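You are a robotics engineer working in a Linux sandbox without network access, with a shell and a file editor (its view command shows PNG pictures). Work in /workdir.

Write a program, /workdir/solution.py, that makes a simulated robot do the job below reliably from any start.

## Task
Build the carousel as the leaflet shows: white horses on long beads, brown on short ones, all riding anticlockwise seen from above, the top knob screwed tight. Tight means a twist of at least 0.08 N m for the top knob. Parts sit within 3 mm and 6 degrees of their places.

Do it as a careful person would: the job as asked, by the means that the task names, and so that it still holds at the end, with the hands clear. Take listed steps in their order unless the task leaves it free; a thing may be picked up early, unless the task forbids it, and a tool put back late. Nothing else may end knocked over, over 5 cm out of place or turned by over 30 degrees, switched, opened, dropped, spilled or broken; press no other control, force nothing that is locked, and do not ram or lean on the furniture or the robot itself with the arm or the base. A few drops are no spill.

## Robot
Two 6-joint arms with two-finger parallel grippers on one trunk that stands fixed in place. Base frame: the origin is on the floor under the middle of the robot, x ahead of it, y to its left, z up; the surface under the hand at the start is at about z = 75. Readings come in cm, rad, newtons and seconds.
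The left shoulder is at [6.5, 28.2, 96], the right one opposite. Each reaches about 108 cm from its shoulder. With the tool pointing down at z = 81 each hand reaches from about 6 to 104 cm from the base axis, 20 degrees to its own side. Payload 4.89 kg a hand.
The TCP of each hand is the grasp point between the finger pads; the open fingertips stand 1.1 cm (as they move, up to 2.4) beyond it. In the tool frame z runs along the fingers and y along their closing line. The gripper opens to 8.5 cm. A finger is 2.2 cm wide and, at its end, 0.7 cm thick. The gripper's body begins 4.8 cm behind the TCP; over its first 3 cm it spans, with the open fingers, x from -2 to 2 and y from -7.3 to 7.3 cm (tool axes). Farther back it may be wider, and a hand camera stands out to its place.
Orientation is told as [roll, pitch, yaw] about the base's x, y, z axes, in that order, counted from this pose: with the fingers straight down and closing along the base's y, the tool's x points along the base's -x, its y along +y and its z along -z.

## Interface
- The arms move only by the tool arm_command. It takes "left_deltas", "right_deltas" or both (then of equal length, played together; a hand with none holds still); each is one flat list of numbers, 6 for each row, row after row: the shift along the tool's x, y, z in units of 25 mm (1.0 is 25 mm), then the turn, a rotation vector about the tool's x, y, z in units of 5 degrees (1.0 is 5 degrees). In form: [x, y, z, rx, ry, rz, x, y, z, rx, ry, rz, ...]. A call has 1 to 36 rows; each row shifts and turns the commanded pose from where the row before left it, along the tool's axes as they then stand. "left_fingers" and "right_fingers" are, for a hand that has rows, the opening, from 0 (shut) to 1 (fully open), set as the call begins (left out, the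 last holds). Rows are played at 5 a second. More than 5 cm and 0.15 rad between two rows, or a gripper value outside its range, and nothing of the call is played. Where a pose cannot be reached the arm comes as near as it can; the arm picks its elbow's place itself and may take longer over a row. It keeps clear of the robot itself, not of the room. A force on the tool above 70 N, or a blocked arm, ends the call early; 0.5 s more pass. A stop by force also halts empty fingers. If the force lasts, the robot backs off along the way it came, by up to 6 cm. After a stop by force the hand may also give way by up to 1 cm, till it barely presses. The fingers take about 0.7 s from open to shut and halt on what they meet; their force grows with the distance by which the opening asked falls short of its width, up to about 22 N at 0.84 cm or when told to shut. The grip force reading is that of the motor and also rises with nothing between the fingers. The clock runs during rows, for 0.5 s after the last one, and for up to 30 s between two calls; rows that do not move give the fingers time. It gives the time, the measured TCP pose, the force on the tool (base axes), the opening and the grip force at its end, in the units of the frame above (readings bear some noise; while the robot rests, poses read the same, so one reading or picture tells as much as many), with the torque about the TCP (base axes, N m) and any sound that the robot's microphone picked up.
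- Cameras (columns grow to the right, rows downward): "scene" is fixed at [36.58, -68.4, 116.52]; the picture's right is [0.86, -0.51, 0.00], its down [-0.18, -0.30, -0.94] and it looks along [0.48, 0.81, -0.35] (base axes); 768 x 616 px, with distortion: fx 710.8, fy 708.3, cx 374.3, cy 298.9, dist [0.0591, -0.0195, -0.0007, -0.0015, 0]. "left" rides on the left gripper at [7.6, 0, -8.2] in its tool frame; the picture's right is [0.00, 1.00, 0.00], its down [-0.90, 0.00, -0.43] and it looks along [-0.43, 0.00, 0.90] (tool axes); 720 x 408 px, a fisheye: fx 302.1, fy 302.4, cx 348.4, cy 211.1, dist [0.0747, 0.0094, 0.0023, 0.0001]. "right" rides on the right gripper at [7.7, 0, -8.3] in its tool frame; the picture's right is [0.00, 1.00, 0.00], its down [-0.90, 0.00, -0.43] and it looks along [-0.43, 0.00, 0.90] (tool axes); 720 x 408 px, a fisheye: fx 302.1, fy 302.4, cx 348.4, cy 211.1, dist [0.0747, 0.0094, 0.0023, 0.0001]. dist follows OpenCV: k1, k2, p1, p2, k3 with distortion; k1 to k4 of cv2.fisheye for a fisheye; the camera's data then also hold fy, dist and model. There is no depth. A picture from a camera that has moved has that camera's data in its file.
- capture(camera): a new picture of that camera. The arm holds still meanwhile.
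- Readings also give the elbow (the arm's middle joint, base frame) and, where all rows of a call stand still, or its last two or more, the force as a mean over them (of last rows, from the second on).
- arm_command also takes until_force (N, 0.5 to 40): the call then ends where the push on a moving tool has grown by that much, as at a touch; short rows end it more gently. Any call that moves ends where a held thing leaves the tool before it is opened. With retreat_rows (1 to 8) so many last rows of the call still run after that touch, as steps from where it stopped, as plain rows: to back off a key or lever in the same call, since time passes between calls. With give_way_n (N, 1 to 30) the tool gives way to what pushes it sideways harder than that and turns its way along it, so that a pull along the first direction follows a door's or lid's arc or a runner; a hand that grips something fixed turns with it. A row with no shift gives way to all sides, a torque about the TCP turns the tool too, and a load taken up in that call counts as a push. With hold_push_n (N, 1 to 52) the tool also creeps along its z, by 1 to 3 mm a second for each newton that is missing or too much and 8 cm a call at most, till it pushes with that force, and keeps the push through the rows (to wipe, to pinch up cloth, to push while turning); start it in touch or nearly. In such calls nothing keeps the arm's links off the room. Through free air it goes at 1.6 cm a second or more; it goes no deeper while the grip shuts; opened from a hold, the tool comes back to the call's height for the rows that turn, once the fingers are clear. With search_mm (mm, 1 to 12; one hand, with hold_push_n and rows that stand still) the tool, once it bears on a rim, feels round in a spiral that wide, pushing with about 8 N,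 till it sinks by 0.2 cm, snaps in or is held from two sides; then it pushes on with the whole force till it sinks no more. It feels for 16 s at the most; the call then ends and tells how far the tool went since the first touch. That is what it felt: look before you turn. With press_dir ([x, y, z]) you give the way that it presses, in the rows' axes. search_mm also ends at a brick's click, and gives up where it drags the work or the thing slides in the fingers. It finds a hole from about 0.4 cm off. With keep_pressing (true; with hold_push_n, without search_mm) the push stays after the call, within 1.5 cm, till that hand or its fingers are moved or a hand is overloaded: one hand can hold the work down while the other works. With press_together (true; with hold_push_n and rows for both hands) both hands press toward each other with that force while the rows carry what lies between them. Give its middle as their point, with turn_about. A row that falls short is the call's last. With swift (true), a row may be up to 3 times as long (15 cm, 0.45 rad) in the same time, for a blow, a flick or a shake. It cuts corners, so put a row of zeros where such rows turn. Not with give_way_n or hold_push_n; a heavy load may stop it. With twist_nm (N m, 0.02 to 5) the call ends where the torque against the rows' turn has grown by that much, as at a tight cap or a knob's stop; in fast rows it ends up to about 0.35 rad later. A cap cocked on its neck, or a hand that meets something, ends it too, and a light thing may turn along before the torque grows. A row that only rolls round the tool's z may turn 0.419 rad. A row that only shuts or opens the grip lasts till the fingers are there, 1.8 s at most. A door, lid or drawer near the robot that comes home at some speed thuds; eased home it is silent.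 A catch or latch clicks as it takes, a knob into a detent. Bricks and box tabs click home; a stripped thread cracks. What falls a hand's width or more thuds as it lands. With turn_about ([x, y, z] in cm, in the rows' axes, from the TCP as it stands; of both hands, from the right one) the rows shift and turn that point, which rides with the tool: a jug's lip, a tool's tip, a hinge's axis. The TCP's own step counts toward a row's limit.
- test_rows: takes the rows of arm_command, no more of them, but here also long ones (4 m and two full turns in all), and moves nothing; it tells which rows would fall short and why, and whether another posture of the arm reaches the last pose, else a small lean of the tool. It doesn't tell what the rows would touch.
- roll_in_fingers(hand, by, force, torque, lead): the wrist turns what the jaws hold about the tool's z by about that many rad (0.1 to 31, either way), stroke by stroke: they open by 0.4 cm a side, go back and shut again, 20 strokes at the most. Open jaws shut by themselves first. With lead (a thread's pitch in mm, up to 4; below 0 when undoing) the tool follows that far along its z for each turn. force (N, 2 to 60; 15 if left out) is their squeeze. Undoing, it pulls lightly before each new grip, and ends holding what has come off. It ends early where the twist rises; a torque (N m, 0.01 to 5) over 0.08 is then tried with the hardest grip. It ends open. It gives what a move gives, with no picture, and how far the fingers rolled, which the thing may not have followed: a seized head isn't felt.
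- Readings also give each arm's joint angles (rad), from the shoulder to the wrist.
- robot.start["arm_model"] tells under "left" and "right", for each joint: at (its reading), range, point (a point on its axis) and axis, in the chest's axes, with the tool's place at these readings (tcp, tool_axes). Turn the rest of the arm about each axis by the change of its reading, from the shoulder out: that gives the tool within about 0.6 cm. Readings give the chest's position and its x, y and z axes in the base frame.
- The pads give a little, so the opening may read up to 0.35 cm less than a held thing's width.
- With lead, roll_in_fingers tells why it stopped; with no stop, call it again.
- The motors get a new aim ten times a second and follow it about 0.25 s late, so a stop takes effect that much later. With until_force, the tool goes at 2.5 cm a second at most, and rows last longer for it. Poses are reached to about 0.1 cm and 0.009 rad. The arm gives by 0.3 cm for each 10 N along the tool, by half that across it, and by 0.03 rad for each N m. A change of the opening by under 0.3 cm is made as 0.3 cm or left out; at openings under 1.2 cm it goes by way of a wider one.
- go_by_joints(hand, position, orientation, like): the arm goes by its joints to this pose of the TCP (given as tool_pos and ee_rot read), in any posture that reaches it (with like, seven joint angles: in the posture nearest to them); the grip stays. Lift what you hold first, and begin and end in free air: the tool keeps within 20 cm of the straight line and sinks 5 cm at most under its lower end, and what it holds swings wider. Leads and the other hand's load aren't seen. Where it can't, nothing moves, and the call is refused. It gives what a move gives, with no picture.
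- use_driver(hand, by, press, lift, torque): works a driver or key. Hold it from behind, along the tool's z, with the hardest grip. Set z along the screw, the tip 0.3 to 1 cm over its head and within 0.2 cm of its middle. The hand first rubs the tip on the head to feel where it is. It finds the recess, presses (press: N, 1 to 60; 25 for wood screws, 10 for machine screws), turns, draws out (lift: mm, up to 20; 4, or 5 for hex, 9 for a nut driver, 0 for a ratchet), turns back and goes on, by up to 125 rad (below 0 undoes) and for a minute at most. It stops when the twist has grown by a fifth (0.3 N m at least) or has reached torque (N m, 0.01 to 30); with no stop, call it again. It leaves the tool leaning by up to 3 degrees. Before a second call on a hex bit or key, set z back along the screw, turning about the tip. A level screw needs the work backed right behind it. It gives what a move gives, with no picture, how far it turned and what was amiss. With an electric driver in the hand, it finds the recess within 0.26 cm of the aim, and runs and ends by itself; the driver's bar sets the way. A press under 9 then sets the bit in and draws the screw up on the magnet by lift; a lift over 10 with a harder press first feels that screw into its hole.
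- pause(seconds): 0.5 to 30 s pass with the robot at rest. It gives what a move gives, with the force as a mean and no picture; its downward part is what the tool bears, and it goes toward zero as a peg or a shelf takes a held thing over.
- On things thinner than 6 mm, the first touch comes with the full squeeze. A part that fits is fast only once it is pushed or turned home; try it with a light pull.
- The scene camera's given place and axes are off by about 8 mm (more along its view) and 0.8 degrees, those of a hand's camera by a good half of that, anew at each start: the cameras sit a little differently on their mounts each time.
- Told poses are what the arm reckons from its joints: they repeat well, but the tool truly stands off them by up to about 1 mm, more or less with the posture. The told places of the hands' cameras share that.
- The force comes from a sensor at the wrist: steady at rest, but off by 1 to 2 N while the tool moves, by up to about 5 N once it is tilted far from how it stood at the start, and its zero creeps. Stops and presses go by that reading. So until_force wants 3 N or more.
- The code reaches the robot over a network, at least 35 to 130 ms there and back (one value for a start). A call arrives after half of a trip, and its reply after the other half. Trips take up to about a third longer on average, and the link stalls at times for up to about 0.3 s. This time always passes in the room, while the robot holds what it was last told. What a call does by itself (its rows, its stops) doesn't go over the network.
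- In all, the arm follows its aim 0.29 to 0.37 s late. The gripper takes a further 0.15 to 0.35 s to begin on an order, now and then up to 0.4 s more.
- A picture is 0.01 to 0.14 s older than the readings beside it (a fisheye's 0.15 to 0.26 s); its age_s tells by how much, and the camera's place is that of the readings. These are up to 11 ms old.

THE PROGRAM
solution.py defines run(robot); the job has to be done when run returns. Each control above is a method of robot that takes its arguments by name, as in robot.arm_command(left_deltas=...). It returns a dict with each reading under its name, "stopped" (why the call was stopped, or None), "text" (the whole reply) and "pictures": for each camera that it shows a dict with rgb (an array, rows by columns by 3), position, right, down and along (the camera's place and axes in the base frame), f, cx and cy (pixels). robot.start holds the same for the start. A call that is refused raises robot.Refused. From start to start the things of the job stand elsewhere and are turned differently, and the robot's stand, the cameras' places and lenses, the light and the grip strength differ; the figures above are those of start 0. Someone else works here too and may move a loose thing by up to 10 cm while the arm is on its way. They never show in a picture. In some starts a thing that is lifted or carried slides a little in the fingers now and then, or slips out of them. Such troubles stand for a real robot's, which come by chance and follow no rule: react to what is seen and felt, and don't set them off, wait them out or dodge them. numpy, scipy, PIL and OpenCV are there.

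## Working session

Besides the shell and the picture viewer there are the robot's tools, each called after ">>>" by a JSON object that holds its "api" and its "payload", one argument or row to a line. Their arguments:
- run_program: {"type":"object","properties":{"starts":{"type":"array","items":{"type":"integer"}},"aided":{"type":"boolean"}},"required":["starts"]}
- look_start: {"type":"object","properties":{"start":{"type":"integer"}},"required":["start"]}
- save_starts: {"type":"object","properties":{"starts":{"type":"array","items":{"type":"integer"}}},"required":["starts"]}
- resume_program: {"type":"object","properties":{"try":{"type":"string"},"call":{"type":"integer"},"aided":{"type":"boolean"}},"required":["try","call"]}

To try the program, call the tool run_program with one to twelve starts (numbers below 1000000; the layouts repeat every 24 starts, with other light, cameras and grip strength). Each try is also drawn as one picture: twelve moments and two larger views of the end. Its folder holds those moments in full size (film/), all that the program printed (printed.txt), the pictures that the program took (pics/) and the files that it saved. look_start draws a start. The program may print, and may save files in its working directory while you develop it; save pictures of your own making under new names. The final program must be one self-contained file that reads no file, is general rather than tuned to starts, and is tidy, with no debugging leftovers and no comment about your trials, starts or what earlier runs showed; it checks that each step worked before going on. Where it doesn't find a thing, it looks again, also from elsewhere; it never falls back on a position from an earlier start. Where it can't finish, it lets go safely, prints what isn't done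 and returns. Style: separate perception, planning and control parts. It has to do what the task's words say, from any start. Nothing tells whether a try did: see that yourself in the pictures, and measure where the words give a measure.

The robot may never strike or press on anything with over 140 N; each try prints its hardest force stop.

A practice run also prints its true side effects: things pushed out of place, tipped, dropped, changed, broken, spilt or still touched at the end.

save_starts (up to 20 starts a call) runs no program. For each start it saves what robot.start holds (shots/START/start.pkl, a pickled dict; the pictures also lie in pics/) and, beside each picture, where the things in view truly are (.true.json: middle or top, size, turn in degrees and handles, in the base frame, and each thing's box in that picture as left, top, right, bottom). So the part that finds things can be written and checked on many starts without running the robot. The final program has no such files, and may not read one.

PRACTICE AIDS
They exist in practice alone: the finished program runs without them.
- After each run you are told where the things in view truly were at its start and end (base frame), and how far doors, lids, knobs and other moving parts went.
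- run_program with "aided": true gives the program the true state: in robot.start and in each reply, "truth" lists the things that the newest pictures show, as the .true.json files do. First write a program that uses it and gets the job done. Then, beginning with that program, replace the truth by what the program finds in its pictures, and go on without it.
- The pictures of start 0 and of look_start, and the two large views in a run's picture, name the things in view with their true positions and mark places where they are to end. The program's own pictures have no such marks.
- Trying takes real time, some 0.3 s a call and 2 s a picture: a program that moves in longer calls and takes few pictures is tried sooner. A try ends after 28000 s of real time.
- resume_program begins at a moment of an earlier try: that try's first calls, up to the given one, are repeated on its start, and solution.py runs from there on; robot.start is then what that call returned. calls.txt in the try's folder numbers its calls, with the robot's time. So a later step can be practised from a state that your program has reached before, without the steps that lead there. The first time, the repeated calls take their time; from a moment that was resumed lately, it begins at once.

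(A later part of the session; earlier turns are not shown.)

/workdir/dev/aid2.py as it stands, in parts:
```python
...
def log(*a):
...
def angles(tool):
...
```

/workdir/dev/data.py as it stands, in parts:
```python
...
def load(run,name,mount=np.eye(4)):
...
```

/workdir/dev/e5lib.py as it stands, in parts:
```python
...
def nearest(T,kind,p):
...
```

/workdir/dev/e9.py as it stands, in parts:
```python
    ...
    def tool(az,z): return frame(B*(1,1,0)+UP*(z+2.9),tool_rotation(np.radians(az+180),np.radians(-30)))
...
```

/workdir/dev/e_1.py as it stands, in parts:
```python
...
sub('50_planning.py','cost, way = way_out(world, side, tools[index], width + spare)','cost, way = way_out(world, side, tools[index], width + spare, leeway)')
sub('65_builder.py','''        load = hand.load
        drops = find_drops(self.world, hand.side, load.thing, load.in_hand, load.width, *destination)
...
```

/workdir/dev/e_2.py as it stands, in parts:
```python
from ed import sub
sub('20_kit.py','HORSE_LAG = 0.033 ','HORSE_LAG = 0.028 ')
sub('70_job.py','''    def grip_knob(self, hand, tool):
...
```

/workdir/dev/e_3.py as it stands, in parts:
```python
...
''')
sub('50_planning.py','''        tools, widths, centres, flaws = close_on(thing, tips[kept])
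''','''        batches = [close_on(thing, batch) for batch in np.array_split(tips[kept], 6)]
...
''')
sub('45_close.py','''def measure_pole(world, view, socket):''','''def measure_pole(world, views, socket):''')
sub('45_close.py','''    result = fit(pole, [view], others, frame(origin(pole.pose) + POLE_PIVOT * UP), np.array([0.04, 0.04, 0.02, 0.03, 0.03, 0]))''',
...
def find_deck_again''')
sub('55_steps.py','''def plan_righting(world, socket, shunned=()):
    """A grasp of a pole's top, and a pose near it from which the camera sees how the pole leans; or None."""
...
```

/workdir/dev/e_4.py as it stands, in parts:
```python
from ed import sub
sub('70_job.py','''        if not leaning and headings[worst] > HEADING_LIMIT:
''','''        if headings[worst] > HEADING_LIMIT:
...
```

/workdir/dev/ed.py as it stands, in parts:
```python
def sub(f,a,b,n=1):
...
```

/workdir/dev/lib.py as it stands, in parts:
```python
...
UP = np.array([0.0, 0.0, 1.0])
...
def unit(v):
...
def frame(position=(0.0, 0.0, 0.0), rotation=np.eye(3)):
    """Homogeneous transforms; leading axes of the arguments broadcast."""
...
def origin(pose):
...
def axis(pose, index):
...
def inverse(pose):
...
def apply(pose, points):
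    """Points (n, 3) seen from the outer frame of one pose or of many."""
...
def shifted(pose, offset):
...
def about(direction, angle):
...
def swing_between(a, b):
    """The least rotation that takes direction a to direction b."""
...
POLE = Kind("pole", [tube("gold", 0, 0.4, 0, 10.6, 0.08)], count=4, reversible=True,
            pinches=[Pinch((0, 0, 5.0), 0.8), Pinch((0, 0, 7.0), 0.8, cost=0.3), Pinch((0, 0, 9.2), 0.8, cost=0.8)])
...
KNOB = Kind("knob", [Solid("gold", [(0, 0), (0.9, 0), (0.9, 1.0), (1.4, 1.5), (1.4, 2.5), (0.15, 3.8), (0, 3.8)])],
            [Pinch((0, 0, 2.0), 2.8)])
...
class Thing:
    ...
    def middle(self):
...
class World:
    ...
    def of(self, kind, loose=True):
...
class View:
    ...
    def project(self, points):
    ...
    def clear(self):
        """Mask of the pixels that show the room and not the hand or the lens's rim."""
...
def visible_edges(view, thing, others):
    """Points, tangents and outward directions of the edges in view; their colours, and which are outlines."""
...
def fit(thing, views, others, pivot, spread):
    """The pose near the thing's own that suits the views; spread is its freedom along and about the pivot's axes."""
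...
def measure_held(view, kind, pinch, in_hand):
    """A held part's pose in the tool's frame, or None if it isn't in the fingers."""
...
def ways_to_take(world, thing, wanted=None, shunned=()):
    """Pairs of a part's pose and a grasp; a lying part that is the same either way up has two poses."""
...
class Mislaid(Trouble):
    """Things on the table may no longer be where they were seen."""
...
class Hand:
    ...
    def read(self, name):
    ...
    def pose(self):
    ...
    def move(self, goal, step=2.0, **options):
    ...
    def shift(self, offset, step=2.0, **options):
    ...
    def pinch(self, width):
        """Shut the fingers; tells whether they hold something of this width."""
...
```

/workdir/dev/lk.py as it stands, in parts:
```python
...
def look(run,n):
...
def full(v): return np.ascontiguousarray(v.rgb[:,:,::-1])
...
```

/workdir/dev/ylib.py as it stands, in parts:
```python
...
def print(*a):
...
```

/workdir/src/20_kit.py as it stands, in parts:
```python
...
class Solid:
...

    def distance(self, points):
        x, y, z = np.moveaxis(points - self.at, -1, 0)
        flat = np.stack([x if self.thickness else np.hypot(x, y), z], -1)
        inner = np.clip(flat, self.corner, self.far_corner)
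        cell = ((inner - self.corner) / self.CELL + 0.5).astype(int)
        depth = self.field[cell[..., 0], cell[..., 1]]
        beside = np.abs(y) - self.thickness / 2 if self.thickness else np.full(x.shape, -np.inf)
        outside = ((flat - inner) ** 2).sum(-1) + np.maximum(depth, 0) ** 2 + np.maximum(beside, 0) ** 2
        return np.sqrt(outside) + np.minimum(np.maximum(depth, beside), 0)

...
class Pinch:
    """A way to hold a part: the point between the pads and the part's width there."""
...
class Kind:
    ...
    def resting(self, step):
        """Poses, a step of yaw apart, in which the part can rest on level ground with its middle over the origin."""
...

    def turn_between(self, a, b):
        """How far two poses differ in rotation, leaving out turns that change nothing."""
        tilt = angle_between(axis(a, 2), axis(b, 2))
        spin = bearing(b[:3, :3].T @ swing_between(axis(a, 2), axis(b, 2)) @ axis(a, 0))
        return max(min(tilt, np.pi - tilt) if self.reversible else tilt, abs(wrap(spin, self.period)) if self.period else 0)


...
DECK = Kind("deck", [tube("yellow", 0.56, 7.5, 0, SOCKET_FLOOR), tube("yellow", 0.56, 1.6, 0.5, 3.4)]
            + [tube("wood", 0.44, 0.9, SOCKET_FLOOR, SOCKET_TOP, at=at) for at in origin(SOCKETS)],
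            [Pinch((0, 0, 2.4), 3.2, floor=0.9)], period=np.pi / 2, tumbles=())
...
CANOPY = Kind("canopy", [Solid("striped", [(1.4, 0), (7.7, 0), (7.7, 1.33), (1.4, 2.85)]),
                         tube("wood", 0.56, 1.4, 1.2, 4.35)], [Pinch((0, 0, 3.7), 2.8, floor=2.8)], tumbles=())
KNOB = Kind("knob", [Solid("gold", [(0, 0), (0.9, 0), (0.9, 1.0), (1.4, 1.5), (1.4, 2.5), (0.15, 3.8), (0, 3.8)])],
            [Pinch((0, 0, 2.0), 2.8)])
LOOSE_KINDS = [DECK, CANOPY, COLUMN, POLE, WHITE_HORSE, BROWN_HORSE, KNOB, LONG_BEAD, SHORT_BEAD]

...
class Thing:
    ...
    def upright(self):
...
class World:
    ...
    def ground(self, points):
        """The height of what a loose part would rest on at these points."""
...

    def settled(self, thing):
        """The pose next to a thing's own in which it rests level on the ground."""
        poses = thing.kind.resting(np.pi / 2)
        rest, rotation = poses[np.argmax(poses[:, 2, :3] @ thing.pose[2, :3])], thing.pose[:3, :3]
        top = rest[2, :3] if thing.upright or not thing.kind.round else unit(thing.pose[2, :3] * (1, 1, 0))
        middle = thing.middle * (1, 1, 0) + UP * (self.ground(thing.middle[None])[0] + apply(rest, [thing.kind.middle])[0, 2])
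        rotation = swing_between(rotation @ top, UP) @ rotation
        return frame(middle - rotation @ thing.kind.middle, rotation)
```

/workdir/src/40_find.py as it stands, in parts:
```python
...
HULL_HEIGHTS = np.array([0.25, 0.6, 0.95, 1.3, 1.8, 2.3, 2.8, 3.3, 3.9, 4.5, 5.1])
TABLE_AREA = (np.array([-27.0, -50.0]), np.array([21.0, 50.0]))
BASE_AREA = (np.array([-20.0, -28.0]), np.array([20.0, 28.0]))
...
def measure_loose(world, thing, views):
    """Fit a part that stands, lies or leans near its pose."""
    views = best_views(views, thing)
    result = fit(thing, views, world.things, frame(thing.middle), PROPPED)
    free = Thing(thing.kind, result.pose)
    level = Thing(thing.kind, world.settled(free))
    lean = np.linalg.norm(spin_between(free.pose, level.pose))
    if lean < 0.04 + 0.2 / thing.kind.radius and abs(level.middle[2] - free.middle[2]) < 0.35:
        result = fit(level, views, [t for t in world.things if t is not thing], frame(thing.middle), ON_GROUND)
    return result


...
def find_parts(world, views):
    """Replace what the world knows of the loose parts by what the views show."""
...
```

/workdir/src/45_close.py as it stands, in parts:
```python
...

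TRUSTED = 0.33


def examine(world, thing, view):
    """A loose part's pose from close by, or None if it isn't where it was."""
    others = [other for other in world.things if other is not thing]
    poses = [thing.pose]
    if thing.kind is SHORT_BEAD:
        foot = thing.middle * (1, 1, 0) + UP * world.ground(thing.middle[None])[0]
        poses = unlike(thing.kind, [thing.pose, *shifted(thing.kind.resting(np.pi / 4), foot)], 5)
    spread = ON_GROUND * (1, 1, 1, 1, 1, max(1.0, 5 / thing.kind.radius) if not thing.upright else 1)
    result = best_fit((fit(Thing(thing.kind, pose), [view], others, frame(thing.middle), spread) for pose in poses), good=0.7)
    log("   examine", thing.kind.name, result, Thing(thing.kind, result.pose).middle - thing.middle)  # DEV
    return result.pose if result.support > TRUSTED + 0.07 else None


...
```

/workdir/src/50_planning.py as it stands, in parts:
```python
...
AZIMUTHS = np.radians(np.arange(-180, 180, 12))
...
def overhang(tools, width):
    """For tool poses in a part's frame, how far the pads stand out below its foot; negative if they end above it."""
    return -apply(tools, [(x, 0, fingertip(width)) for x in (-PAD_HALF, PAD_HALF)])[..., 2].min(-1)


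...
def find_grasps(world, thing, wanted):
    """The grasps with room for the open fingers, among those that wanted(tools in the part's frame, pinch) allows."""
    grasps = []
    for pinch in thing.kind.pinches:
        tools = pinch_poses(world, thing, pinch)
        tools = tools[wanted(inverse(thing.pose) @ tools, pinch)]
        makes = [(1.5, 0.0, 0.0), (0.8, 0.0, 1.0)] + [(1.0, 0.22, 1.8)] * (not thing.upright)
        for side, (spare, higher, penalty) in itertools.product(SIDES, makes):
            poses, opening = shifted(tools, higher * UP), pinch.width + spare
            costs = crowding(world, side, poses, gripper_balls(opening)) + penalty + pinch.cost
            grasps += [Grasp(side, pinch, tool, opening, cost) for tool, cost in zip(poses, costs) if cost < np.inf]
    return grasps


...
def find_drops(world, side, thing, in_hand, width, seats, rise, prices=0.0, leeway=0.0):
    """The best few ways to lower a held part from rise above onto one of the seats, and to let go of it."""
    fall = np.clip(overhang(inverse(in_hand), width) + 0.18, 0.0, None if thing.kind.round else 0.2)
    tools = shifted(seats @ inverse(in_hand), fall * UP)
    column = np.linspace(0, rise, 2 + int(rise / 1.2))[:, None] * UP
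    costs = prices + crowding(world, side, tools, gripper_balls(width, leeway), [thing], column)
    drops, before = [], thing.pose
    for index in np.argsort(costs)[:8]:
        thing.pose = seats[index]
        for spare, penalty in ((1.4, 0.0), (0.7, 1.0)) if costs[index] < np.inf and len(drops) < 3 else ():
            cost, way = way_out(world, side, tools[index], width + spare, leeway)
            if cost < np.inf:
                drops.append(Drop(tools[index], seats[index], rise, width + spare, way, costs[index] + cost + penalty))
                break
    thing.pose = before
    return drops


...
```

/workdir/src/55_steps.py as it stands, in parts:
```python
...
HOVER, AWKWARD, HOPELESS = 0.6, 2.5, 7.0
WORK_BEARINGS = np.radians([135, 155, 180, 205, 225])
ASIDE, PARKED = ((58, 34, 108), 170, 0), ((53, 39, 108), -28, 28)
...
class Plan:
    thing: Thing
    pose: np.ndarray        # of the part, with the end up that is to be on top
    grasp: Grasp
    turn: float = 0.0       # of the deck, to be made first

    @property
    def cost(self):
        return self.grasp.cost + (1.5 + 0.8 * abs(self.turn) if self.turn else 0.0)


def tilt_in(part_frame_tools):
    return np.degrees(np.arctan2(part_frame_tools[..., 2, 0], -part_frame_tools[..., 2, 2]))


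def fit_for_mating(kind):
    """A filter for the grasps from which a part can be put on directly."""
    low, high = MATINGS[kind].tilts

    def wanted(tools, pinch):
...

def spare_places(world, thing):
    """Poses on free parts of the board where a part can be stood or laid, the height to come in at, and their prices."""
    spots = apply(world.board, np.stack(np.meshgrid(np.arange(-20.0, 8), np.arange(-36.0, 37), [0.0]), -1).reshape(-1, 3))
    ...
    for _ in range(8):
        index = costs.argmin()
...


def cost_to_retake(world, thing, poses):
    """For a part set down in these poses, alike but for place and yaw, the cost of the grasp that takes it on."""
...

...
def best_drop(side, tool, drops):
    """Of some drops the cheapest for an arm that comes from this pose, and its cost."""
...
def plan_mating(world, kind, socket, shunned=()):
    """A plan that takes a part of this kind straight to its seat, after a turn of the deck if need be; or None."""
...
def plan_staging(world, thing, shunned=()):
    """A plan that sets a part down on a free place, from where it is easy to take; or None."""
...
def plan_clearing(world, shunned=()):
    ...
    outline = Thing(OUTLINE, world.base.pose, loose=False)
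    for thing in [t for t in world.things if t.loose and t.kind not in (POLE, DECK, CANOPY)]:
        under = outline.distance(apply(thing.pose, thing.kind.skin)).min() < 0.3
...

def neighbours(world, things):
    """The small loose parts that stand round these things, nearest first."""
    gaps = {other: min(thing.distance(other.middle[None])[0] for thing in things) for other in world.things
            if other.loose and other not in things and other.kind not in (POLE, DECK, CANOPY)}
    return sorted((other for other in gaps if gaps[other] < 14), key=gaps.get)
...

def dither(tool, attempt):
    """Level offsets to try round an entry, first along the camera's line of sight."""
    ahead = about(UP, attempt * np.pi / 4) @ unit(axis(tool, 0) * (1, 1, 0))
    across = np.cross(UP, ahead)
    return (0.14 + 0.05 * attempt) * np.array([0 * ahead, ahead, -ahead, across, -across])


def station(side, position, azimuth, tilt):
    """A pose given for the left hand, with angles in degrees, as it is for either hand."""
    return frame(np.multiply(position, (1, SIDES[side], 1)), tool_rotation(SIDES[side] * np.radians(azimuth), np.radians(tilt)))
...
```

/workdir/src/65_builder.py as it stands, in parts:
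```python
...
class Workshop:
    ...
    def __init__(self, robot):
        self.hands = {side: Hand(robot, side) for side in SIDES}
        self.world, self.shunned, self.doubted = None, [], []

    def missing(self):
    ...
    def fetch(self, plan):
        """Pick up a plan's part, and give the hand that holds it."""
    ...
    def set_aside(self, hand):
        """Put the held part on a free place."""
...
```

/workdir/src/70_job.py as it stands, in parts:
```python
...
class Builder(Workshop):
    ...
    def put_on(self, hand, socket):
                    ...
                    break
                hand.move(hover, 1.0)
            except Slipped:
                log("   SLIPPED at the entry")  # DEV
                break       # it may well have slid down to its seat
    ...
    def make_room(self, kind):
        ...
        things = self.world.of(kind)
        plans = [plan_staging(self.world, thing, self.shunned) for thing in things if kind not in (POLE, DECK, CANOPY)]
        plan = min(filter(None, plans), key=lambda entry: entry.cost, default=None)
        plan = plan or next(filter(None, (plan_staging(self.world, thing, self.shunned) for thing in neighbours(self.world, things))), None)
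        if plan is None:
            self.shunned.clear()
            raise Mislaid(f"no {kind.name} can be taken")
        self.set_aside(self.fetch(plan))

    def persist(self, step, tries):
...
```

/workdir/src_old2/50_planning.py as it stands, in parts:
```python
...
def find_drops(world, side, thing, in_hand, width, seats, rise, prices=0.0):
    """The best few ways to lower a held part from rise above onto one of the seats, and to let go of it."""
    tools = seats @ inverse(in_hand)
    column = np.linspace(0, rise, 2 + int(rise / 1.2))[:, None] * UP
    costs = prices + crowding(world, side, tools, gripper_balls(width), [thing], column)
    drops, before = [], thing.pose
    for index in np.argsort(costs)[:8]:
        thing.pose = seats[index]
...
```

```bash
cd /workdir/runs; for f in 0*/log.txt; do grep -H -B3 "slipped out" $f | grep -v INJECT | grep -A1 "^[^ ]*-      \." | grep -B1 TROUBLE | cut -c1-215; done 2>/dev/null | head -70; ls -d 0* | wc -l
```

```text
015_start68/log.txt-      .160 l t 334.8 n 1 [66.51 20.6  94.69] e [0.01 0.   0.01] F [ 0.7  0.5 -1.8] 0.08 w 0.0 left_fing  
015_start68/log.txt:TROUBLE Mislaid the column slipped out of the fingers
--
015_start68/log.txt-      .540 l t 1040.6 n 1 [69.61  0.05 82.14] e [-0.01 -0.    0.01] F [ 0.1 -0.3 -0.7] 0.0 w 0.0 left_fing  
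015_start68/log.txt:TROUBLE Mislaid the brown horse slipped out of the fingers
020_start88/log.txt-      .263 l t 551.7 n 1 [78.52 15.71 87.46] e [ 0.    0.   -0.01] F [ 0.2  0.5 -0.9] 0.0 w 0.0 left_fing  
020_start88/log.txt:TROUBLE Mislaid the long bead slipped out of the fingers
--
020_start88/log.txt-      .305 r t 655.6 n 1 [75.3  -1.79 86.71] e [ 0.   -0.01  0.01] F [ 0.1 -1.3 -0.4] 0.03 w 0.0 right_fin  
020_start88/log.txt:TROUBLE Mislaid the long bead slipped out of the fingers
--
020_start88/log.txt-      .350 l t 765.7 n 1 [77.17 21.91 91.64] e [-0.03  0.02  0.02] F [ 0.1  0.9 -0.7] -0.01 w 0.0 left_fing  
020_start88/log.txt:TROUBLE Mislaid the long bead slipped out of the fingers
022_start104/log.txt-      .46 r t 97.5 n 1 [ 68.22 -13.42  97.62] e [-0.01  0.01  0.  ] F [-0.6  0.3 -1.2] -0.01 w 0.0 right_fin  
022_start104/log.txt:TROUBLE Mislaid the white horse slipped out of the fingers
022_start116/log.txt-      .497 l t 986.5 n 1 [69.73  0.85 81.97] e [0. 0. 0.] F [0.1 0.8 0.9] 0.0 w 0.0 left_fing  
022_start116/log.txt:TROUBLE Mislaid the brown horse slipped out of the fingers
023_start198/log.txt-      .46 l t 107.1 n 1 [82.19  4.81 95.89] e [ 0. -0.  0.] F [ 0.1  1.4 -0.6] -0.16 w 0.0 left_fing  
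023_start198/log.txt:TROUBLE Slipped the deck slipped out of the fingers
--
023_start198/log.txt-      .151 l t 334.4 n 1 [77.86 12.86 90.45] e [0.   0.01 0.  ] F [-0.2  0.1  0.1] 0.01 w 0.0 left_fing  
023_start198/log.txt:TROUBLE Slipped the pole slipped out of the fingers
023_start200/log.txt-      .46 r t 98.8 n 1 [102.51  -3.83  98.32] e [ 0.01  0.   -0.02] F [ 1.1  0.2 -0.9] 0.08 w 0.0 right_fin  
023_start200/log.txt:TROUBLE Slipped the white horse slipped out of the fingers
--
023_start200/log.txt-      .333 r t 664.2 n 1 [81.27 -5.95 91.55] e [-0.01  0.01  0.01] F [ 0.  -0.4 -0.8] 0.05 w 0.0 right_fin  
023_start200/log.txt:TROUBLE Slipped the long bead slipped out of the fingers
--
023_start200/log.txt-      .378 r t 769.3 n 1 [78.34 -9.51 84.09] e [0. 0. 0.] F [-0.4 -0.6 -0.4] 0.07 w 0.0 right_fin  
023_start200/log.txt:TROUBLE Slipped the long bead slipped out of the fingers
--
023_start200/log.txt-      .422 r t 876.8 n 1 [81.58 -0.36 97.15] e [ 0. -0.  0.] F [-0.2 -1.  -1. ] 0.13 w 0.0 right_fin  
023_start200/log.txt:TROUBLE Slipped the long bead slipped out of the fingers
--
023_start200/log.txt-      .579 r t 1208.1 n 1 [81.37 -0.6  92.2 ] e [0. 0. 0.] F [-1.  -0.9 -1.1] 0.14 w 0.0 right_fin  
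023_start200/log.txt:TROUBLE Slipped the white horse slipped out of the fingers
--
023_start200/log.txt-      .783 r t 1641.8 n 1 [ 90.66 -32.48  93.16] e [0.   0.   0.01] F [-0.6 -0.1 -0.2] 0.04 w 0.0 right_fin  
023_start200/log.txt:TROUBLE Slipped the canopy slipped out of the fingers
023_start201/log.txt-      .61 l t 132.2 n 1 [91.37 27.57 93.  ] e [ 0.01  0.   -0.01] F [0.6 0.8 0.2] -0.12 w 0.0 left_fing  
023_start201/log.txt:TROUBLE Slipped the deck slipped out of the fingers
023_start202/log.txt-      .288 r t 591.8 n 1 [ 79.97 -15.04 101.17] e [0.   0.01 0.  ] F [-0.2 -0.7  0.8] -0.02 w 0.0 right_fin  
023_start202/log.txt:TROUBLE Slipped the long bead slipped out of the fingers
023_start203/log.txt-      .289 r t 569.1 n 1 [ 87.26 -11.42  97.47] e [0. 0. 0.] F [ 2.1 -1.7 -0.1] 0.15 w 0.0 right_fin  
023_start203/log.txt:TROUBLE Slipped the long bead slipped out of the fingers
--
023_start203/log.txt-      .336 l t 677.8 n 1 [80.85 -3.15 98.43] e [0. 0. 0.] F [ 1.4  0.6 -0.7] -0.07 w 0.0 left_fing  
023_start203/log.txt:TROUBLE Slipped the long bead slipped out of the fingers
023_start204/log.txt-      .43 l t 94.8 n 1 [85.76 17.02 88.07] e [ 0.   -0.01  0.  ] F [-0.6  1.2 -1.3] -0.06 w 0.0 left_fing  
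023_start204/log.txt:TROUBLE Slipped the deck slipped out of the fingers
023_start205/log.txt-      .130 l t 267.8 n 1 [78.31 29.67 95.79] e [0. 0. 0.] F [-1.3 -0.7 -0.6] 0.09 w 0.0 left_fing  
023_start205/log.txt:TROUBLE Slipped the pole slipped out of the fingers
--
023_start205/log.txt-      .175 l t 368.8 n 1 [81.47  9.75 98.11] e [0. 0. 0.] F [-1.3 -0.7  0.3] 0.1 w 0.0 left_fing  
023_start205/log.txt:TROUBLE Slipped the pole slipped out of the fingers
--
023_start205/log.txt-      .464 l t 989.0 n 1 [69.72 18.24 80.13] e [0. 0. 0.] F [ 0.1 -0.7  0.7] 0.0 w 0.0 left_fing  
023_start205/log.txt:TROUBLE Slipped the short bead slipped out of the fingers
76
```

```bash
cd /workdir/dev; sed -n '/def overlay/,$p' data.py; cat > p3.py <<'EOF'
from lk import *
ims=[]
for a in sys.argv[1:]:
    run,n=a.split(':'); v,w=look(run,int(n))
    ih=measure_held(v,POLE,v.load.pinch,v.load.in_hand)
    th=Thing(POLE,v.tool@ih)
    pts,across,col,outer=visible_edges(v,th,[])
    px=v.project(pts); c=v.project(th.middle[None])[0].astype(int)
    x0,y0=c[0]-45,max(0,c[1]-55); S=7
    im=cv2.resize(full(v)[y0:y0+100,x0:x0+90],None,fx=S,fy=S,interpolation=cv2.INTER_CUBIC)
    im=np.clip(im*1.6,0,255).astype(np.uint8)
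    for p,o in zip(px,outer): cv2.circle(im,(int((p[0]-x0+0.5)*S),int((p[1]-y0+0.5)*S)),3,(0,0,255) if o else (255,0,0),-1)
    ring=apply(th.pose,[(0.4*np.cos(t),0.4*np.sin(t),0.08) for t in np.arange(0,6.3,0.3)])
    for p in v.project(ring): cv2.circle(im,(int((p[0]-x0+0.5)*S),int((p[1]-y0+0.5)*S)),2,(0,255,0),-1)
    ims.append(im)
cv2.imwrite('/workdir/v/a.png',np.hstack(ims))
EOF
grep -n "LOOK" ../runs/023_start201/log.txt | sed -n '58,66p' | cut -c1-100; python p3.py 023_start201:31 023_start201:34
```

```text
def overlay(v,things,others=(),size=520,pad=14,box=None,ticks=False):
    tr=[trace(v,t,[o for o in others if o is not t and np.linalg.norm(o.middle-t.middle)>.5],np.eye(4),np.ones(6)*.01,False) for t in things]; tr=[t for t in tr if t]
    P=np.vstack([t.pixels for t in tr]) if tr else v.project(np.array([t.middle for t in things]))
    c=(P.min(0)+P.max(0))/2; h=(P.max(0)-P.min(0)).max()/2+pad
    if box is not None: c,h=np.array(box[:2],float),box[2]
    k=size/(2*h); M=np.array([[k,0,size/2-k*c[0]],[0,k,size/2-k*c[1]]])
    im=cv2.warpAffine(v.rgb[:,:,::-1],M,(size,size),flags=cv2.INTER_CUBIC)
    for t in tr:
        for p,n,o,off,w in zip(t.pixels,t.normals,t.outer,t.offsets,t.weights):
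            q=M@np.r_[p,1]; good=(w*(np.abs(off)<1.3)).max()>(.3 if o else .12)
            cv2.circle(im,tuple(int(x*8) for x in q),10,((0,255,0) if good else (0,0,255)) if o else ((255,255,0) if good else (255,0,255)),-1,cv2.LINE_AA,3)
    return im
def sheet(ims,cols,name='a'):
    ims=list(ims)
    while len(ims)%cols: ims.append(ims[0]*0)
    cv2.imwrite(f'/workdir/v/{name}.png',np.vstack([np.hstack(ims[i:i+cols]) for i in range(0,len(ims),cols)]))
def label(im,s):
    for i,l in enumerate(s.split('\n')):
        cv2.putText(im,l,(4,15+15*i),0,.45,(0,0,0),3,cv2.LINE_AA); cv2.putText(im,l,(4,15+15*i),0,.45,(255,255,255),1,cv2.LINE_AA)
    return im
def diff(a,b,kind):
    r=np.degrees(rotation_vector(a[:3,:3]@b[:3,:3].T))
    return 10*(apply(a,[kind.middle])[0]-apply(b,[kind.middle])[0]),r
415:   LOOK 57 call 326 cpu 73 
442:   LOOK 58 call 330 cpu 93 pole [74.0, 19.5, 81.2] y-90 t0 z75.9; pole [74.0, 14.5, 81.2] y-90 t
451:   LOOK 59 call 337 cpu 93 pole [77.3, -3.4, 86.6] y16 t0 z81.3; column [85.0, -5.5, 85.7] y61 t
477:   LOOK 60 call 358 cpu 94 pole [79.9, -6.4, 84.2] y17 t0 z78.9; column [85.0, -5.5, 85.7] y60 t
483:   LOOK 61 call 362 cpu 95 pole [79.9, -6.4, 84.2] y17 t0 z78.9; column [85.0, -5.5, 85.7] y60 t
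494:   LOOK 62 call 372 cpu 95 pole [74.0, 14.5, 81.2] y-90 t0 z75.9; pole [74.0, 9.5, 81.2] y-90 t0
502:   LOOK 63 call 379 cpu 96 pole [78.5, 0.9, 86.5] y-99 t0 z81.2; column [84.9, -5.6, 85.7] y97 t
517:   LOOK 64 call 391 cpu 96 pole [81.2, -2.0, 84.2] y-98 t0 z78.9; column [85.0, -5.6, 85.7] y97 
523:   LOOK 65 call 396 cpu 97 pole [81.2, -2.0, 84.2] y-98 t0 z78.9; column [85.0, -5.6, 85.7] y97 
   held pole [sup 0.55 n 24] [ 0.05  0.12 -0.01] [ 1.36 -0.16 -0.  ]
   slid? [sup 0.57 n 24] [0.51 0.62 0.06] [ 4.07 -2.63 -0.07]
   held pole [sup 0.56 n 24] [0.04 0.04 0.03] [ 0.27 -0.42  0.  ]
   slid? [sup 0.52 n 24] [0.08 0.09 0.04] [ 0.55 -0.63  0.01]
```

View /workdir/v/a.png

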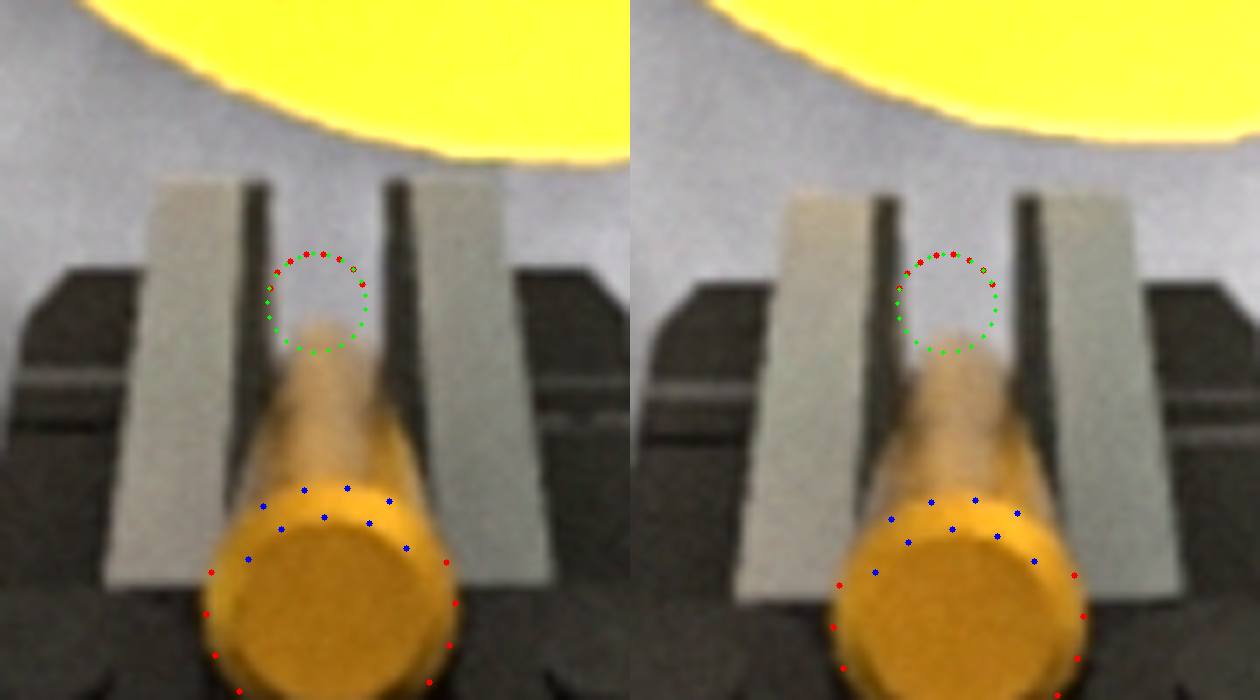

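```bash
cd /workdir/runs; cat 02*/log.txt | grep "examine pole" | python -c "
import sys,re,numpy as np
A=np.array([[float(x) for x in re.findall(r'-?\d+\.?\d*',l)] for l in sys.stdin])
d=np.hypot(A[:,2],A[:,3]); print(len(d),np.percentile(d,[50,75,90,95,99]), np.sort(d)[-8:])"; cp -r /workdir/src /workdir/src_old6; cat /workdir/dev/ed.py; sed -n 1,200p /workdir/dev/fake2.py
```

```text
95 [0.08062258 0.1109017  0.13971355 0.1790882  0.31321173] [0.14866069 0.16643317 0.17262677 0.19416488 0.19646883 0.20223748
 0.31304952 0.31575307]
def sub(f,a,b,n=1):
    p='/workdir/src/'+f; t=open(p).read(); assert t.count(a)>=1,(f,a); open(p,'w').write(t.replace(a,b) if n==0 else t.replace(a,b,n))
"""logic dry run: kinematics only, perception stubbed"""
import sys,pickle,os,time; sys.path[:0]=['/workdir/dev','/workdir']
import numpy as np, p1, lib as S
S.print=lambda *a:None if 'is built' in a[0] else print(*a)
exec(open('/workdir/dev/aid2.py').read(),S.__dict__)
class Fake:
    class Refused(Exception): pass
    def __init__(s,i):
        s.start=pickle.load(open(f'/workdir/shots/{i}/start.pkl','rb')); s.r=dict(s.start); s.r['text']=''; s.r['stopped']=None; s.want=0; s.turn=0; s.r['clock']=0; s.pics=0
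        s.P={h:S.Hand(s,h).pose for h in S.SIDES}
    def arm_command(s,**k):
        for h in S.SIDES:
            for r in np.reshape(k.get(h+'_deltas',[]),(-1,6)):
                assert np.linalg.norm(r[:3])*2.5<=5 and np.radians(np.linalg.norm(r[3:])*5)<=.15,r
                s.P[h]=s.P[h]@S.frame(r[:3]*2.5,S.rotation_of(np.radians(r[3:]*5))); s.r['clock']=round(s.r['clock']+.2,1)
                if S.joints_for(h,s.P[h])[1]<-.01: print('OUT OF REACH',h,s.P[h][:3,3],S.joints_for(h,s.P[h])[0])
                if 'hold_push_n' in k: s.turn+=np.radians(np.linalg.norm(r[3:])*5)
            s.r[h+'_tool_pos']=list(s.P[h][:3,3]); s.r[h+'_ee_rot']=list(S.Rotation.from_matrix(s.P[h][:3,:3]@S.TOOL_DOWN).as_euler('xyz'))
            if h+'_fingers' in k: s.r[h+'_grip_width']=k[h+'_fingers']*8.5 or s.want; s.r['clock']+=1
            s.r[h+'_torque']=[0,0,.17*(s.turn>38 and s.r[h+'_grip_width']<3)]
        s.r['clock']+=.6
        return dict(s.r)
    def pause(s,**k): s.r['clock']+=.6; return dict(s.r)
    def capture(s,camera): s.pics+=1; return dict(pictures=s.start['pictures'])
pinch=S.Hand.pinch
def p2(h,w): F.want=w; return pinch(h,w)
S.Hand.pinch=p2; S.keep=lambda *a:None
S.find_mount=lambda v:np.eye(4); S.find_board=lambda v:noisy(p1.sim(N)); S.find_leaflet=S.find_parts=S.find_deck_again=lambda *a:None
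S.examine=lambda w,t,v:t.pose; S.strayed=lambda *a:[]; S.measure_held=lambda v,k,p,i:i
S.measure_spindle=lambda w,v:w.centre+S.SPINDLE_TOP*S.UP; S.measure_deck=lambda w,v,doubt=0:w.deck.pose
FAULT=set()
def mp(w,v,s):
    bad=len(v)>1 and ('p',s,N) not in FAULT; FAULT.add(('p',s,N)) if bad else None
    return S.origin(w.socket(s))+13.6*S.UP+bad*np.array([.4,.3,0])
def ms(w,v,t):
    bad=1<len(v)<5 and t is w.stacks[N%4][-1] and ('h',N) not in FAULT; FAULT.add(('h',N)) if bad else None
    return 0.1*bad
S.measure_pole=mp; S.measure_seated=ms
SEED=int(os.environ.get('SEED',0))
def noisy(w):
    r=np.random.default_rng(SEED*100+N); S.RANDOM=r
    for t in w.things:
        if SEED and t.loose: t.pose=S.shifted(S.turned(t.pose,t.middle,S.about(S.UP,r.normal()*.03)),r.normal(size=3)*(.08,.08,0))
        if SEED and t.kind is S.LEAFLET: t.pose=S.shifted(t.pose,(r.uniform(-.4,.4),0,0))
    T=int(os.environ.get('TUMBLE',0))
    if T:
        hs=[t for t in w.things if 'horse' in t.kind.name and t.upright]; t=hs[r.integers(len(hs))]
        rest=t.kind.resting(2*np.pi)[T]
        for _ in range(200):
            t.pose=S.frame(t.middle*(1,1,0)+S.UP*75.9,S.about(S.UP,r.uniform(0,6.3)))@rest
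            if min(o.distance(S.apply(t.pose,t.kind.skin)).min() for o in w.things if o is not t)>0: break
    return w
for N in map(int,sys.argv[1].split(',')):
    os.makedirs(f'/tmp/dry{N}',exist_ok=True); os.chdir(f'/tmp/dry{N}'); os.system('rm -f log.txt'); F=Fake(N); t=time.time(); S.DEV['calls']=0
    S.run(F); L=open('log.txt').read()
    print(N,'clock %.0f calls %d pics %d cpu %.0f'%(F.r['clock'],S.DEV['calls'],F.pics,time.time()-t),{k:L.count(k) for k in('FETCH','DRAG','ASIDE','RIGHT','ROUND')},[l for l in L.split('\n') if l.startswith('HEADING')],[l for l in L.split('\n') if l.startswith('TROUBLE')],L[L.find('Traceback'):] if 'Traceback' in L else '',flush=True)
```

```bash
cd /workdir/dev; cat > e30.py <<'EOF'
from ed import sub
import re
# stances
sub('20_kit.py','''    def turn_between(self, a, b):''','''    def tops(self, up):
        """For each stance, the direction in the part's frame that then points up; of a round part's, the nearest."""
        tops = self.resting(2 * np.pi)[:, 2, :3]
        return np.hypot(tops[:, :1], tops[:, 1:2]) * unit(up * (1, 1, 0)) + tops[:, 2:] * UP if self.round else tops

    def turn_between(self, a, b):''')
sub('20_kit.py','''            [Pinch((0, 0, 2.0), 2.8)])
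LOOSE''','''            [Pinch((0, 0, 2.0), 2.8)], tumbles=((np.pi / 2, 0, 0), (1.25, 0, 0), (2.37, 0, 0)))
LOOSE''')
sub('20_kit.py','''    def distance(self, points):
        return self.kind.distance(apply(inverse(self.pose), points))
''','''    @property
    def stance(self):
        """The number of the nearest of its kind's stances; 0 is upright."""
        return int(np.argmax(self.kind.tops(self.pose[2, :3]) @ self.pose[2, :3]))

    @property
    def movable(self):
        """Whether it is a part that can be set down somewhere else for a while."""
        return self.loose and self.kind not in (DECK, CANOPY) and not (self.kind is POLE and self.upright)

    def distance(self, points):
        return self.kind.distance(apply(inverse(self.pose), points))
''')
t=open('/workdir/src/20_kit.py').read()
t=t[:t.index('    def settled(self, thing):')]+'''    def settled(self, thing, stance):
        """The pose next to a thing's own in which it rests on the ground in this stance."""
        kind, rotation = thing.kind, thing.pose[:3, :3]
        height = self.ground(thing.middle[None])[0] + apply(kind.resting(2 * np.pi)[stance], [kind.middle])[0, 2]
        rotation = swing_between(rotation @ kind.tops(rotation[2])[stance], UP) @ rotation
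        return frame(thing.middle * (1, 1, 0) + height * UP - rotation @ kind.middle, rotation)
'''
open('/workdir/src/20_kit.py','w').write(t)
sub('40_find.py','world.settled(free))','world.settled(free, free.stance))')
sub('40_find.py','np.array([-27.0, -50.0])','np.array([-29.0, -50.0])')
# leaning pole
sub('45_close.py','''    log("   examine",''','''    if thing.kind is POLE and thing.upright and np.linalg.norm(origin(result.pose) - origin(thing.pose)) > 0.22:
        result = fit(thing, [view], others, frame(origin(thing.pose)), LEANING_IN_HOLDER)
    log("   examine",''')
sub('45_close.py','TRUSTED = 0.33\n','TRUSTED = 0.33\nLEANING_IN_HOLDER = np.array([0.07, 0.07, 0.02, 0.04, 0.04, 0.0])\n')
# grasps
sub('50_planning.py','[(1.0, 0.22, 1.8)] * (not thing.upright)','[(1.0, 0.22, 1.8)] * (not thing.upright and pinch.width > 1)')
# spare places
t=open('/workdir/src/55_steps.py').read()
a,b=t.index('def spare_places'),t.index('def cost_to_retake')
t=t[:a]+'''def free_spots(world, thing):
    """Upright poses, in all headings, on a few free parts of the board, and their prices."""
    grid = np.stack(np.meshgrid(np.arange(-20.0, 8), np.arange(-36.0, 37), [0.0]), -1)
    spots, size = apply(world.board, grid.reshape(-1, 3)), POLE.radius if thing.kind is POLE else thing.kind.high[0]
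    others = [other for other in world.things if other is not thing]
    room = np.min([other.distance(spots + lift * UP) for other in others for lift in (0.4, 2.5)], 0)
    costs = (0.5 * np.maximum(0, 7.5 - room) + 0.03 * np.abs(spots[:, 1] - thing.middle[1])
             + 0.04 * np.maximum(0, np.abs(spots[:, 1]) - 18) + 0.03 * np.abs(spots[:, 0] - 72))
    costs[(room < size + 0.8) | (np.linalg.norm(spots - world.centre, axis=1) < 9.5 + size)] = np.inf
    places, prices = [], []
    for _ in range(8):
        index = costs.argmin()
        places += list(shifted(HEADINGS, spots[index]))
        prices += [costs[index]] * len(HEADINGS)
        costs[np.linalg.norm(spots - spots[index], axis=1) < 6] = np.inf
    return np.array(places), np.array(prices)


def spare_places(world, thing):
    """Poses in which a part can be stood or laid on the board, the height to come in at, and their prices."""
    seats, prices = free_spots(world, thing)
    if thing.kind is POLE:      # too thin to stand: it is leant so that it topples onto the spot
        leaning = frame((-POLE.radius, 0, 0.25), about((0, 1, 0), 0.6))
        options = [(seats @ leaning @ spin, 2 * HOPELESS) for spin in HEADINGS]
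    else:
        options = [(seats, 0.0 if thing.kind.round else cost_to_retake(world, thing, seats))]
    foot = thing.middle * (1, 1, 0) + UP * world.ground(thing.middle[None])[0]
    for stance in () if thing.upright else {max(1, thing.stance)} | ({1, 2} if thing.stance > 2 else set()):
        lying = seats @ shifted(world.settled(thing, stance), -foot)
        options.append((lying, 5.0 + cost_to_retake(world, thing, lying)))
    return np.concatenate([poses for poses, _ in options]), 2.0, np.concatenate([prices + more for _, more in options])


'''+t[b:]
a,b=t.index('def dither'),t.index('def station')
t=t[:a]+'''def dither(tool, attempt):
    """Level offsets to try round an entry: none, then a wider ring each attempt, long in the camera's line of sight."""
    cells = sorted(itertools.product(range(-4, 5), range(-2, 3)), key=lambda cell: np.hypot(cell[0] / 1.6, cell[1]))
    first, last = (1, 5, 11, 19, 27)[attempt:attempt + 2]
    ahead = unit(axis(tool, 0) * (1, 1, 0))
    return 0.14 * np.array(cells[:1] + cells[first:last]) @ np.array([ahead, np.cross(UP, ahead)])


'''+t[b:]
open('/workdir/src/55_steps.py','w').write(t)
sub('55_steps.py','WORK_BEARINGS =','HEADINGS = frame(rotation=about(UP, AZIMUTHS[::2]))\nWORK_BEARINGS =')
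sub('55_steps.py','[t for t in world.things if t.loose and t.kind not in (POLE, DECK, CANOPY)]','[thing for thing in world.things if thing.movable]')
sub('55_steps.py','''def neighbours(world, things):
    """The small loose parts that stand round these things, nearest first."""
    gaps = {other: min(thing.distance(other.middle[None])[0] for thing in things) for other in world.things
            if other.loose and other not in things and other.kind not in (POLE, DECK, CANOPY)}''','''def neighbours(world, things):
    """The small loose parts that stand round these things, nearest first."""
    gaps = {other: min(thing.distance(other.middle[None])[0] for thing in things)
            for other in world.things if other.movable and other not in things}''')
sub('70_job.py','''        plans = [plan_staging(self.world, thing, self.shunned) for thing in things if kind not in (POLE, DECK, CANOPY)]
        plan = min(filter(None, plans), key=lambda entry: entry.cost, default=None)
        plan = plan or next(filter(None, (plan_staging(self.world, thing, self.shunned) for thing in neighbours(self.world, things))), None)
        if plan is None:
            self.shunned.clear()
            raise Mislaid(f"no {kind.name} can be taken")
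        self.set_aside(self.fetch(plan))
''','''        plans = [plan_staging(self.world, thing, self.shunned) for thing in things if thing.movable]
        plan = min(filter(None, plans), key=lambda entry: entry.cost, default=None)
        for other in neighbours(self.world, things):
            if plan is None and other not in self.moved:
                plan = plan_staging(self.world, other, self.shunned)
        if plan is None:
            self.shunned.clear()
            raise Mislaid(f"no {kind.name} can be taken")
        self.set_aside(self.fetch(plan))
        self.moved.append(plan.thing)
''')
sub('65_builder.py','''        self.world, self.shunned, self.doubted = None, [], []
''','''        self.world = None
        self.shunned = []       # grasps that have failed
        self.doubted = []       # places where a part has been missed
        self.moved = []         # parts that have been put out of the way
''')
sub('70_job.py','                hand.move(hover, 1.0)\n','                hand.move(hover, 1.0)\n                hand.shift(1.2 * UP)\n')
EOF
PYTHONPATH=. python e30.py; cd ..; python build.py 99 dev/aid2.py; cd dev; cat > k1.py <<'EOF'
from lk import *
run=sys.argv[1]; key=sys.argv[2]
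for a in sys.argv[3:]:
    lo,hi=map(int,a.split('-'))
    V=[look(run,n) for n in range(lo,hi+1)]
    views=[v for v,w in V]; w=V[-1][1]
    t=time.time()
    lib.log=lambda *a:print(*a) if key in str(a) else None
    find_parts(w,views); print('cpu',time.time()-t)
    for th in w.things:
        if th.loose and key in th.kind.name:
            print(th.kind.name,th.middle,'up',th.pose[2,:3],'stance',th.stance)
            t=time.time(); p=plan_staging(w,th); print('plan cpu',time.time()-t)
            if p:
                g=p.grasp; print(g.side,angles(g.tool),g.pinch.width,g.cost)
                ih=inverse(g.tool)@p.pose; d=best_drop(g.side,g.tool,find_drops(w,g.side,th,ih,g.pinch.width,*spare_places(w,th)))[0]
                print('drop',origin(d.part),d.part[2,:3],angles(d.tool),d.cost)
                th.pose=d.part
                p=plan_mating(w,th.kind,None if key=='knob' else [i for i,s in enumerate(w.stacks) if not s][0]); print('then mate',p and (p.grasp.side,angles(p.grasp.tool),p.cost))
                if not p:
                    p=plan_staging(w,th); print('then stage',p and (p.grasp.side,angles(p.grasp.tool),p.cost))
EOF
grep -n "LOOK\|WORLD" ../runs/023_start198/log.txt | awk '$1>1519 && $1<1552' | cut -c1-60 | head -14;  grep -n "LOOK\|WORLD" ../runs/023_start204/log.txt | awk -F: '$1>417 && $1<457' | cut -c1-60
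```

```text
153:   LOOK 24 call 120 cpu 58 column [67.4, 24.8, 80.1] y79
1521:   LOOK 226 call 1214 cpu 340 
1523:   LOOK 227 call 1217 cpu 340 
1525:   LOOK 228 call 1220 cpu 340 
1527:   LOOK 229 call 1223 cpu 340 pole [88.8, -2.1, 84.8] y
1529:   LOOK 230 call 1226 cpu 340 
1532:   LOOK 231 call 1230 cpu 340 
1534:   LOOK 232 call 1233 cpu 340 
1536:   LOOK 233 call 1236 cpu 340 
1538:   LOOK 234 call 1239 cpu 340 canopy [85.9, -6.4, 91.4]
1540:   LOOK 235 call 1242 cpu 340 
1549:WORLD call 1243 [85.78 -5.87 75.9 ] knob [76.6  5.6 76.
420:   LOOK 72 call 327 cpu 120 
422:   LOOK 73 call 330 cpu 120 
424:   LOOK 74 call 333 cpu 120 
426:   LOOK 75 call 336 cpu 120 horse [87.4, 4.7, 78.7] y-12
428:   LOOK 76 call 339 cpu 120 
431:   LOOK 77 call 343 cpu 120 
433:   LOOK 78 call 346 cpu 120 
435:   LOOK 79 call 349 cpu 120 pole [81.3, -14.2, 84.2] y-9
437:   LOOK 80 call 352 cpu 120 
439:   LOOK 81 call 355 cpu 120 
455:WORLD call 356 [ 84.98 -10.57  75.9 ] canopy [ 86.6 -38.
```

```bash
cd /workdir/dev; (OMP_NUM_THREADS=1 python k1.py 023_start198 knob 226-235 > /tmp/k1.txt 2>&1 &  OMP_NUM_THREADS=1 python k1.py 023_start204 pole 72-81 > /tmp/k2.txt 2>&1; wait); cat /tmp/k1.txt /tmp/k2.txt
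```

```text
   cand knob 0.43 0.62 170.5 [76.59  5.74 77.35] -0.72
   cand knob 0.12 0.62 170.5 [76.59  5.74 77.35] -0.72
   cand knob 0.11 0.34 34.0 [81.38 -2.47 80.72] -0.71
   cand knob 0.09 0.62 167.5 [76.59  5.74 77.35] -0.72
cpu 5.147245645523071
knob [76.59  5.74 77.35] up [ 0.17  0.67 -0.72] stance 3
plan cpu 14.17385458946228
left (63, -6) 2.9204601514194657 2.3407580911303834
drop [64.03  4.55 78.73] [ 0.17  0.68 -0.72] (27, -6) 12.86031528411136
then mate None
then stage ('right', (-129, 4), np.float64(1.4193858171358626))
   cand pole 0.27 0.21 247.0 [ 74.33 -40.97  81.2 ] 1.0
   cand pole 0.23 0.69 305.0 [75.7  -0.09 76.3 ] -0.0
cpu 19.17131781578064
pole [75.7  -0.09 76.3 ] up [ 0.  1. -0.] stance 1
plan cpu 3.388291835784912
right (-46, 41) 0.8484401384989422 4.723434876159477
drop [ 71.28 -24.11  76.3 ] [ 0.  1. -0.] (-178, 41) 8.340035334998069
then mate ('right', (174, -30), np.float64(3.5636645414410073))
```

```bash
cd /workdir/dev; cat > e31.py <<'EOF'
from ed import sub
sub('50_planning.py','''    fall = np.clip(overhang(inverse(in_hand), width) + 0.18, 0.0, None if thing.kind.round else 0.2)
    tools = shifted(seats @ inverse(in_hand), fall * UP)
''','''    tools = seats @ inverse(in_hand)
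    floors = np.where(seats[:, 2, 2] > 0.9, seats[:, 2, 3], world.ground(origin(seats)))
    falls = np.clip(floors + overhang(tools, width) + 0.18, 0.0, None if thing.kind.round else 0.2)
    tools = shifted(tools, falls[:, None] * UP)
''')
sub('50_planning.py','''"""For tool poses in a part's frame, how far the pads stand out below its foot; negative if they end above it."""''','''"""How far the pads reach below the origin of the frame that the tool poses are in; negative if they end above."""''')
EOF
PYTHONPATH=. python e31.py; cd ..; python build.py 99 dev/aid2.py; cd dev; (OMP_NUM_THREADS=1 python k1.py 023_start198 knob 226-235 > /tmp/k1.txt 2>&1 &  OMP_NUM_THREADS=1 python k1.py 023_start204 pole 72-81 > /tmp/k2.txt 2>&1; wait); cat /tmp/k1.txt /tmp/k2.txt
```

```text
   cand knob 0.43 0.62 170.5 [76.59  5.74 77.35] -0.72
   cand knob 0.12 0.62 170.5 [76.59  5.74 77.35] -0.72
   cand knob 0.11 0.34 34.0 [81.38 -2.47 80.72] -0.71
   cand knob 0.09 0.62 167.5 [76.59  5.74 77.35] -0.72
cpu 5.350108861923218
knob [76.59  5.74 77.35] up [ 0.17  0.67 -0.72] stance 3
plan cpu 14.419396162033081
left (63, -6) 2.9204601514194657 2.3407580911303834
drop [64.03  4.55 78.73] [ 0.17  0.68 -0.72] (27, -6) 12.86031528411136
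then mate None
then stage ('right', (-129, 4), np.float64(1.4193858171358626))
   cand pole 0.27 0.21 247.0 [ 74.33 -40.97  81.2 ] 1.0
   cand pole 0.23 0.69 305.0 [75.7  -0.09 76.3 ] -0.0
cpu 18.999643802642822
pole [75.7  -0.09 76.3 ] up [ 0.  1. -0.] stance 1
plan cpu 3.4195139408111572
right (-46, 41) 0.8484401384989422 4.723434876159477
drop [ 71.28 -24.11  76.3 ] [ 0.  1. -0.] (-178, 41) 8.340035334998069
then mate ('right', (174, -30), np.float64(3.5636645414410073))
```

```bash
cd /workdir/dev; cat > k2.py <<'EOF'
from lk import *
V=[look('023_start198',n) for n in range(226,236)]
views=[v for v,w in V]; w=V[-1][1]; lib.log=lambda *a:None
find_parts(w,views); th=w.of(KNOB)[0]
seats,rise,prices=spare_places(w,th)
for k in range(4):
    s=slice(120*k,120*k+120); print(k,seats[s][0,2,:3],origin(seats[s][0]),prices[s].min())
for wanted in (fit_for_standing,lambda t,p:np.ones(len(t),bool),None):
    W=ways_to_take(w,th,wanted); print(len(W))
    for pose,g in sorted(W,key=lambda x:x[1].cost)[:4]:
        ih=inverse(g.tool)@pose
        print('  ',g.side,angles(g.tool),round(g.pinch.width,2),round(g.cost,2),'axis in tool',ih[:3,2],[[round(d.cost,1) for d in find_drops(w,g.side,th,ih,g.pinch.width,seats[120*k:120*k+120],2.0,prices[120*k:120*k+120])] for k in range(4)])
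EOF
OMP_NUM_THREADS=1 python k2.py
```

```text
0 [0. 0. 1.] [64.88  5.56 75.9 ] 0.2188059732678884
1 [ 0.25  0.97 -0.  ] [65.03  7.46 77.3 ] 5.612747538801079
2 [0.24 0.92 0.32] [65.02  7.36 76.76] 5.5411460656389595
3 [ 0.17  0.68 -0.72] [64.98  6.88 78.73] 12.218805973267889
0
0
80
   left (63, -1) 2.92 2.15 axis in tool [ 0.66 -0.21  0.72] [[], [], [], [np.float64(12.8), np.float64(12.8), np.float64(12.8)]]
   left (62, -4) 2.92 2.15 axis in tool [ 0.69 -0.22  0.69] [[], [], [], [np.float64(12.9), np.float64(12.9), np.float64(12.9)]]
   left (62, -1) 2.92 2.15 axis in tool [ 0.65 -0.22  0.72] [[], [], [], [np.float64(12.8), np.float64(12.8), np.float64(12.8)]]
   left (63, -2) 2.92 2.15 axis in tool [ 0.67 -0.21  0.71] [[], [], [], [np.float64(12.8), np.float64(12.8), np.float64(12.8)]]
```

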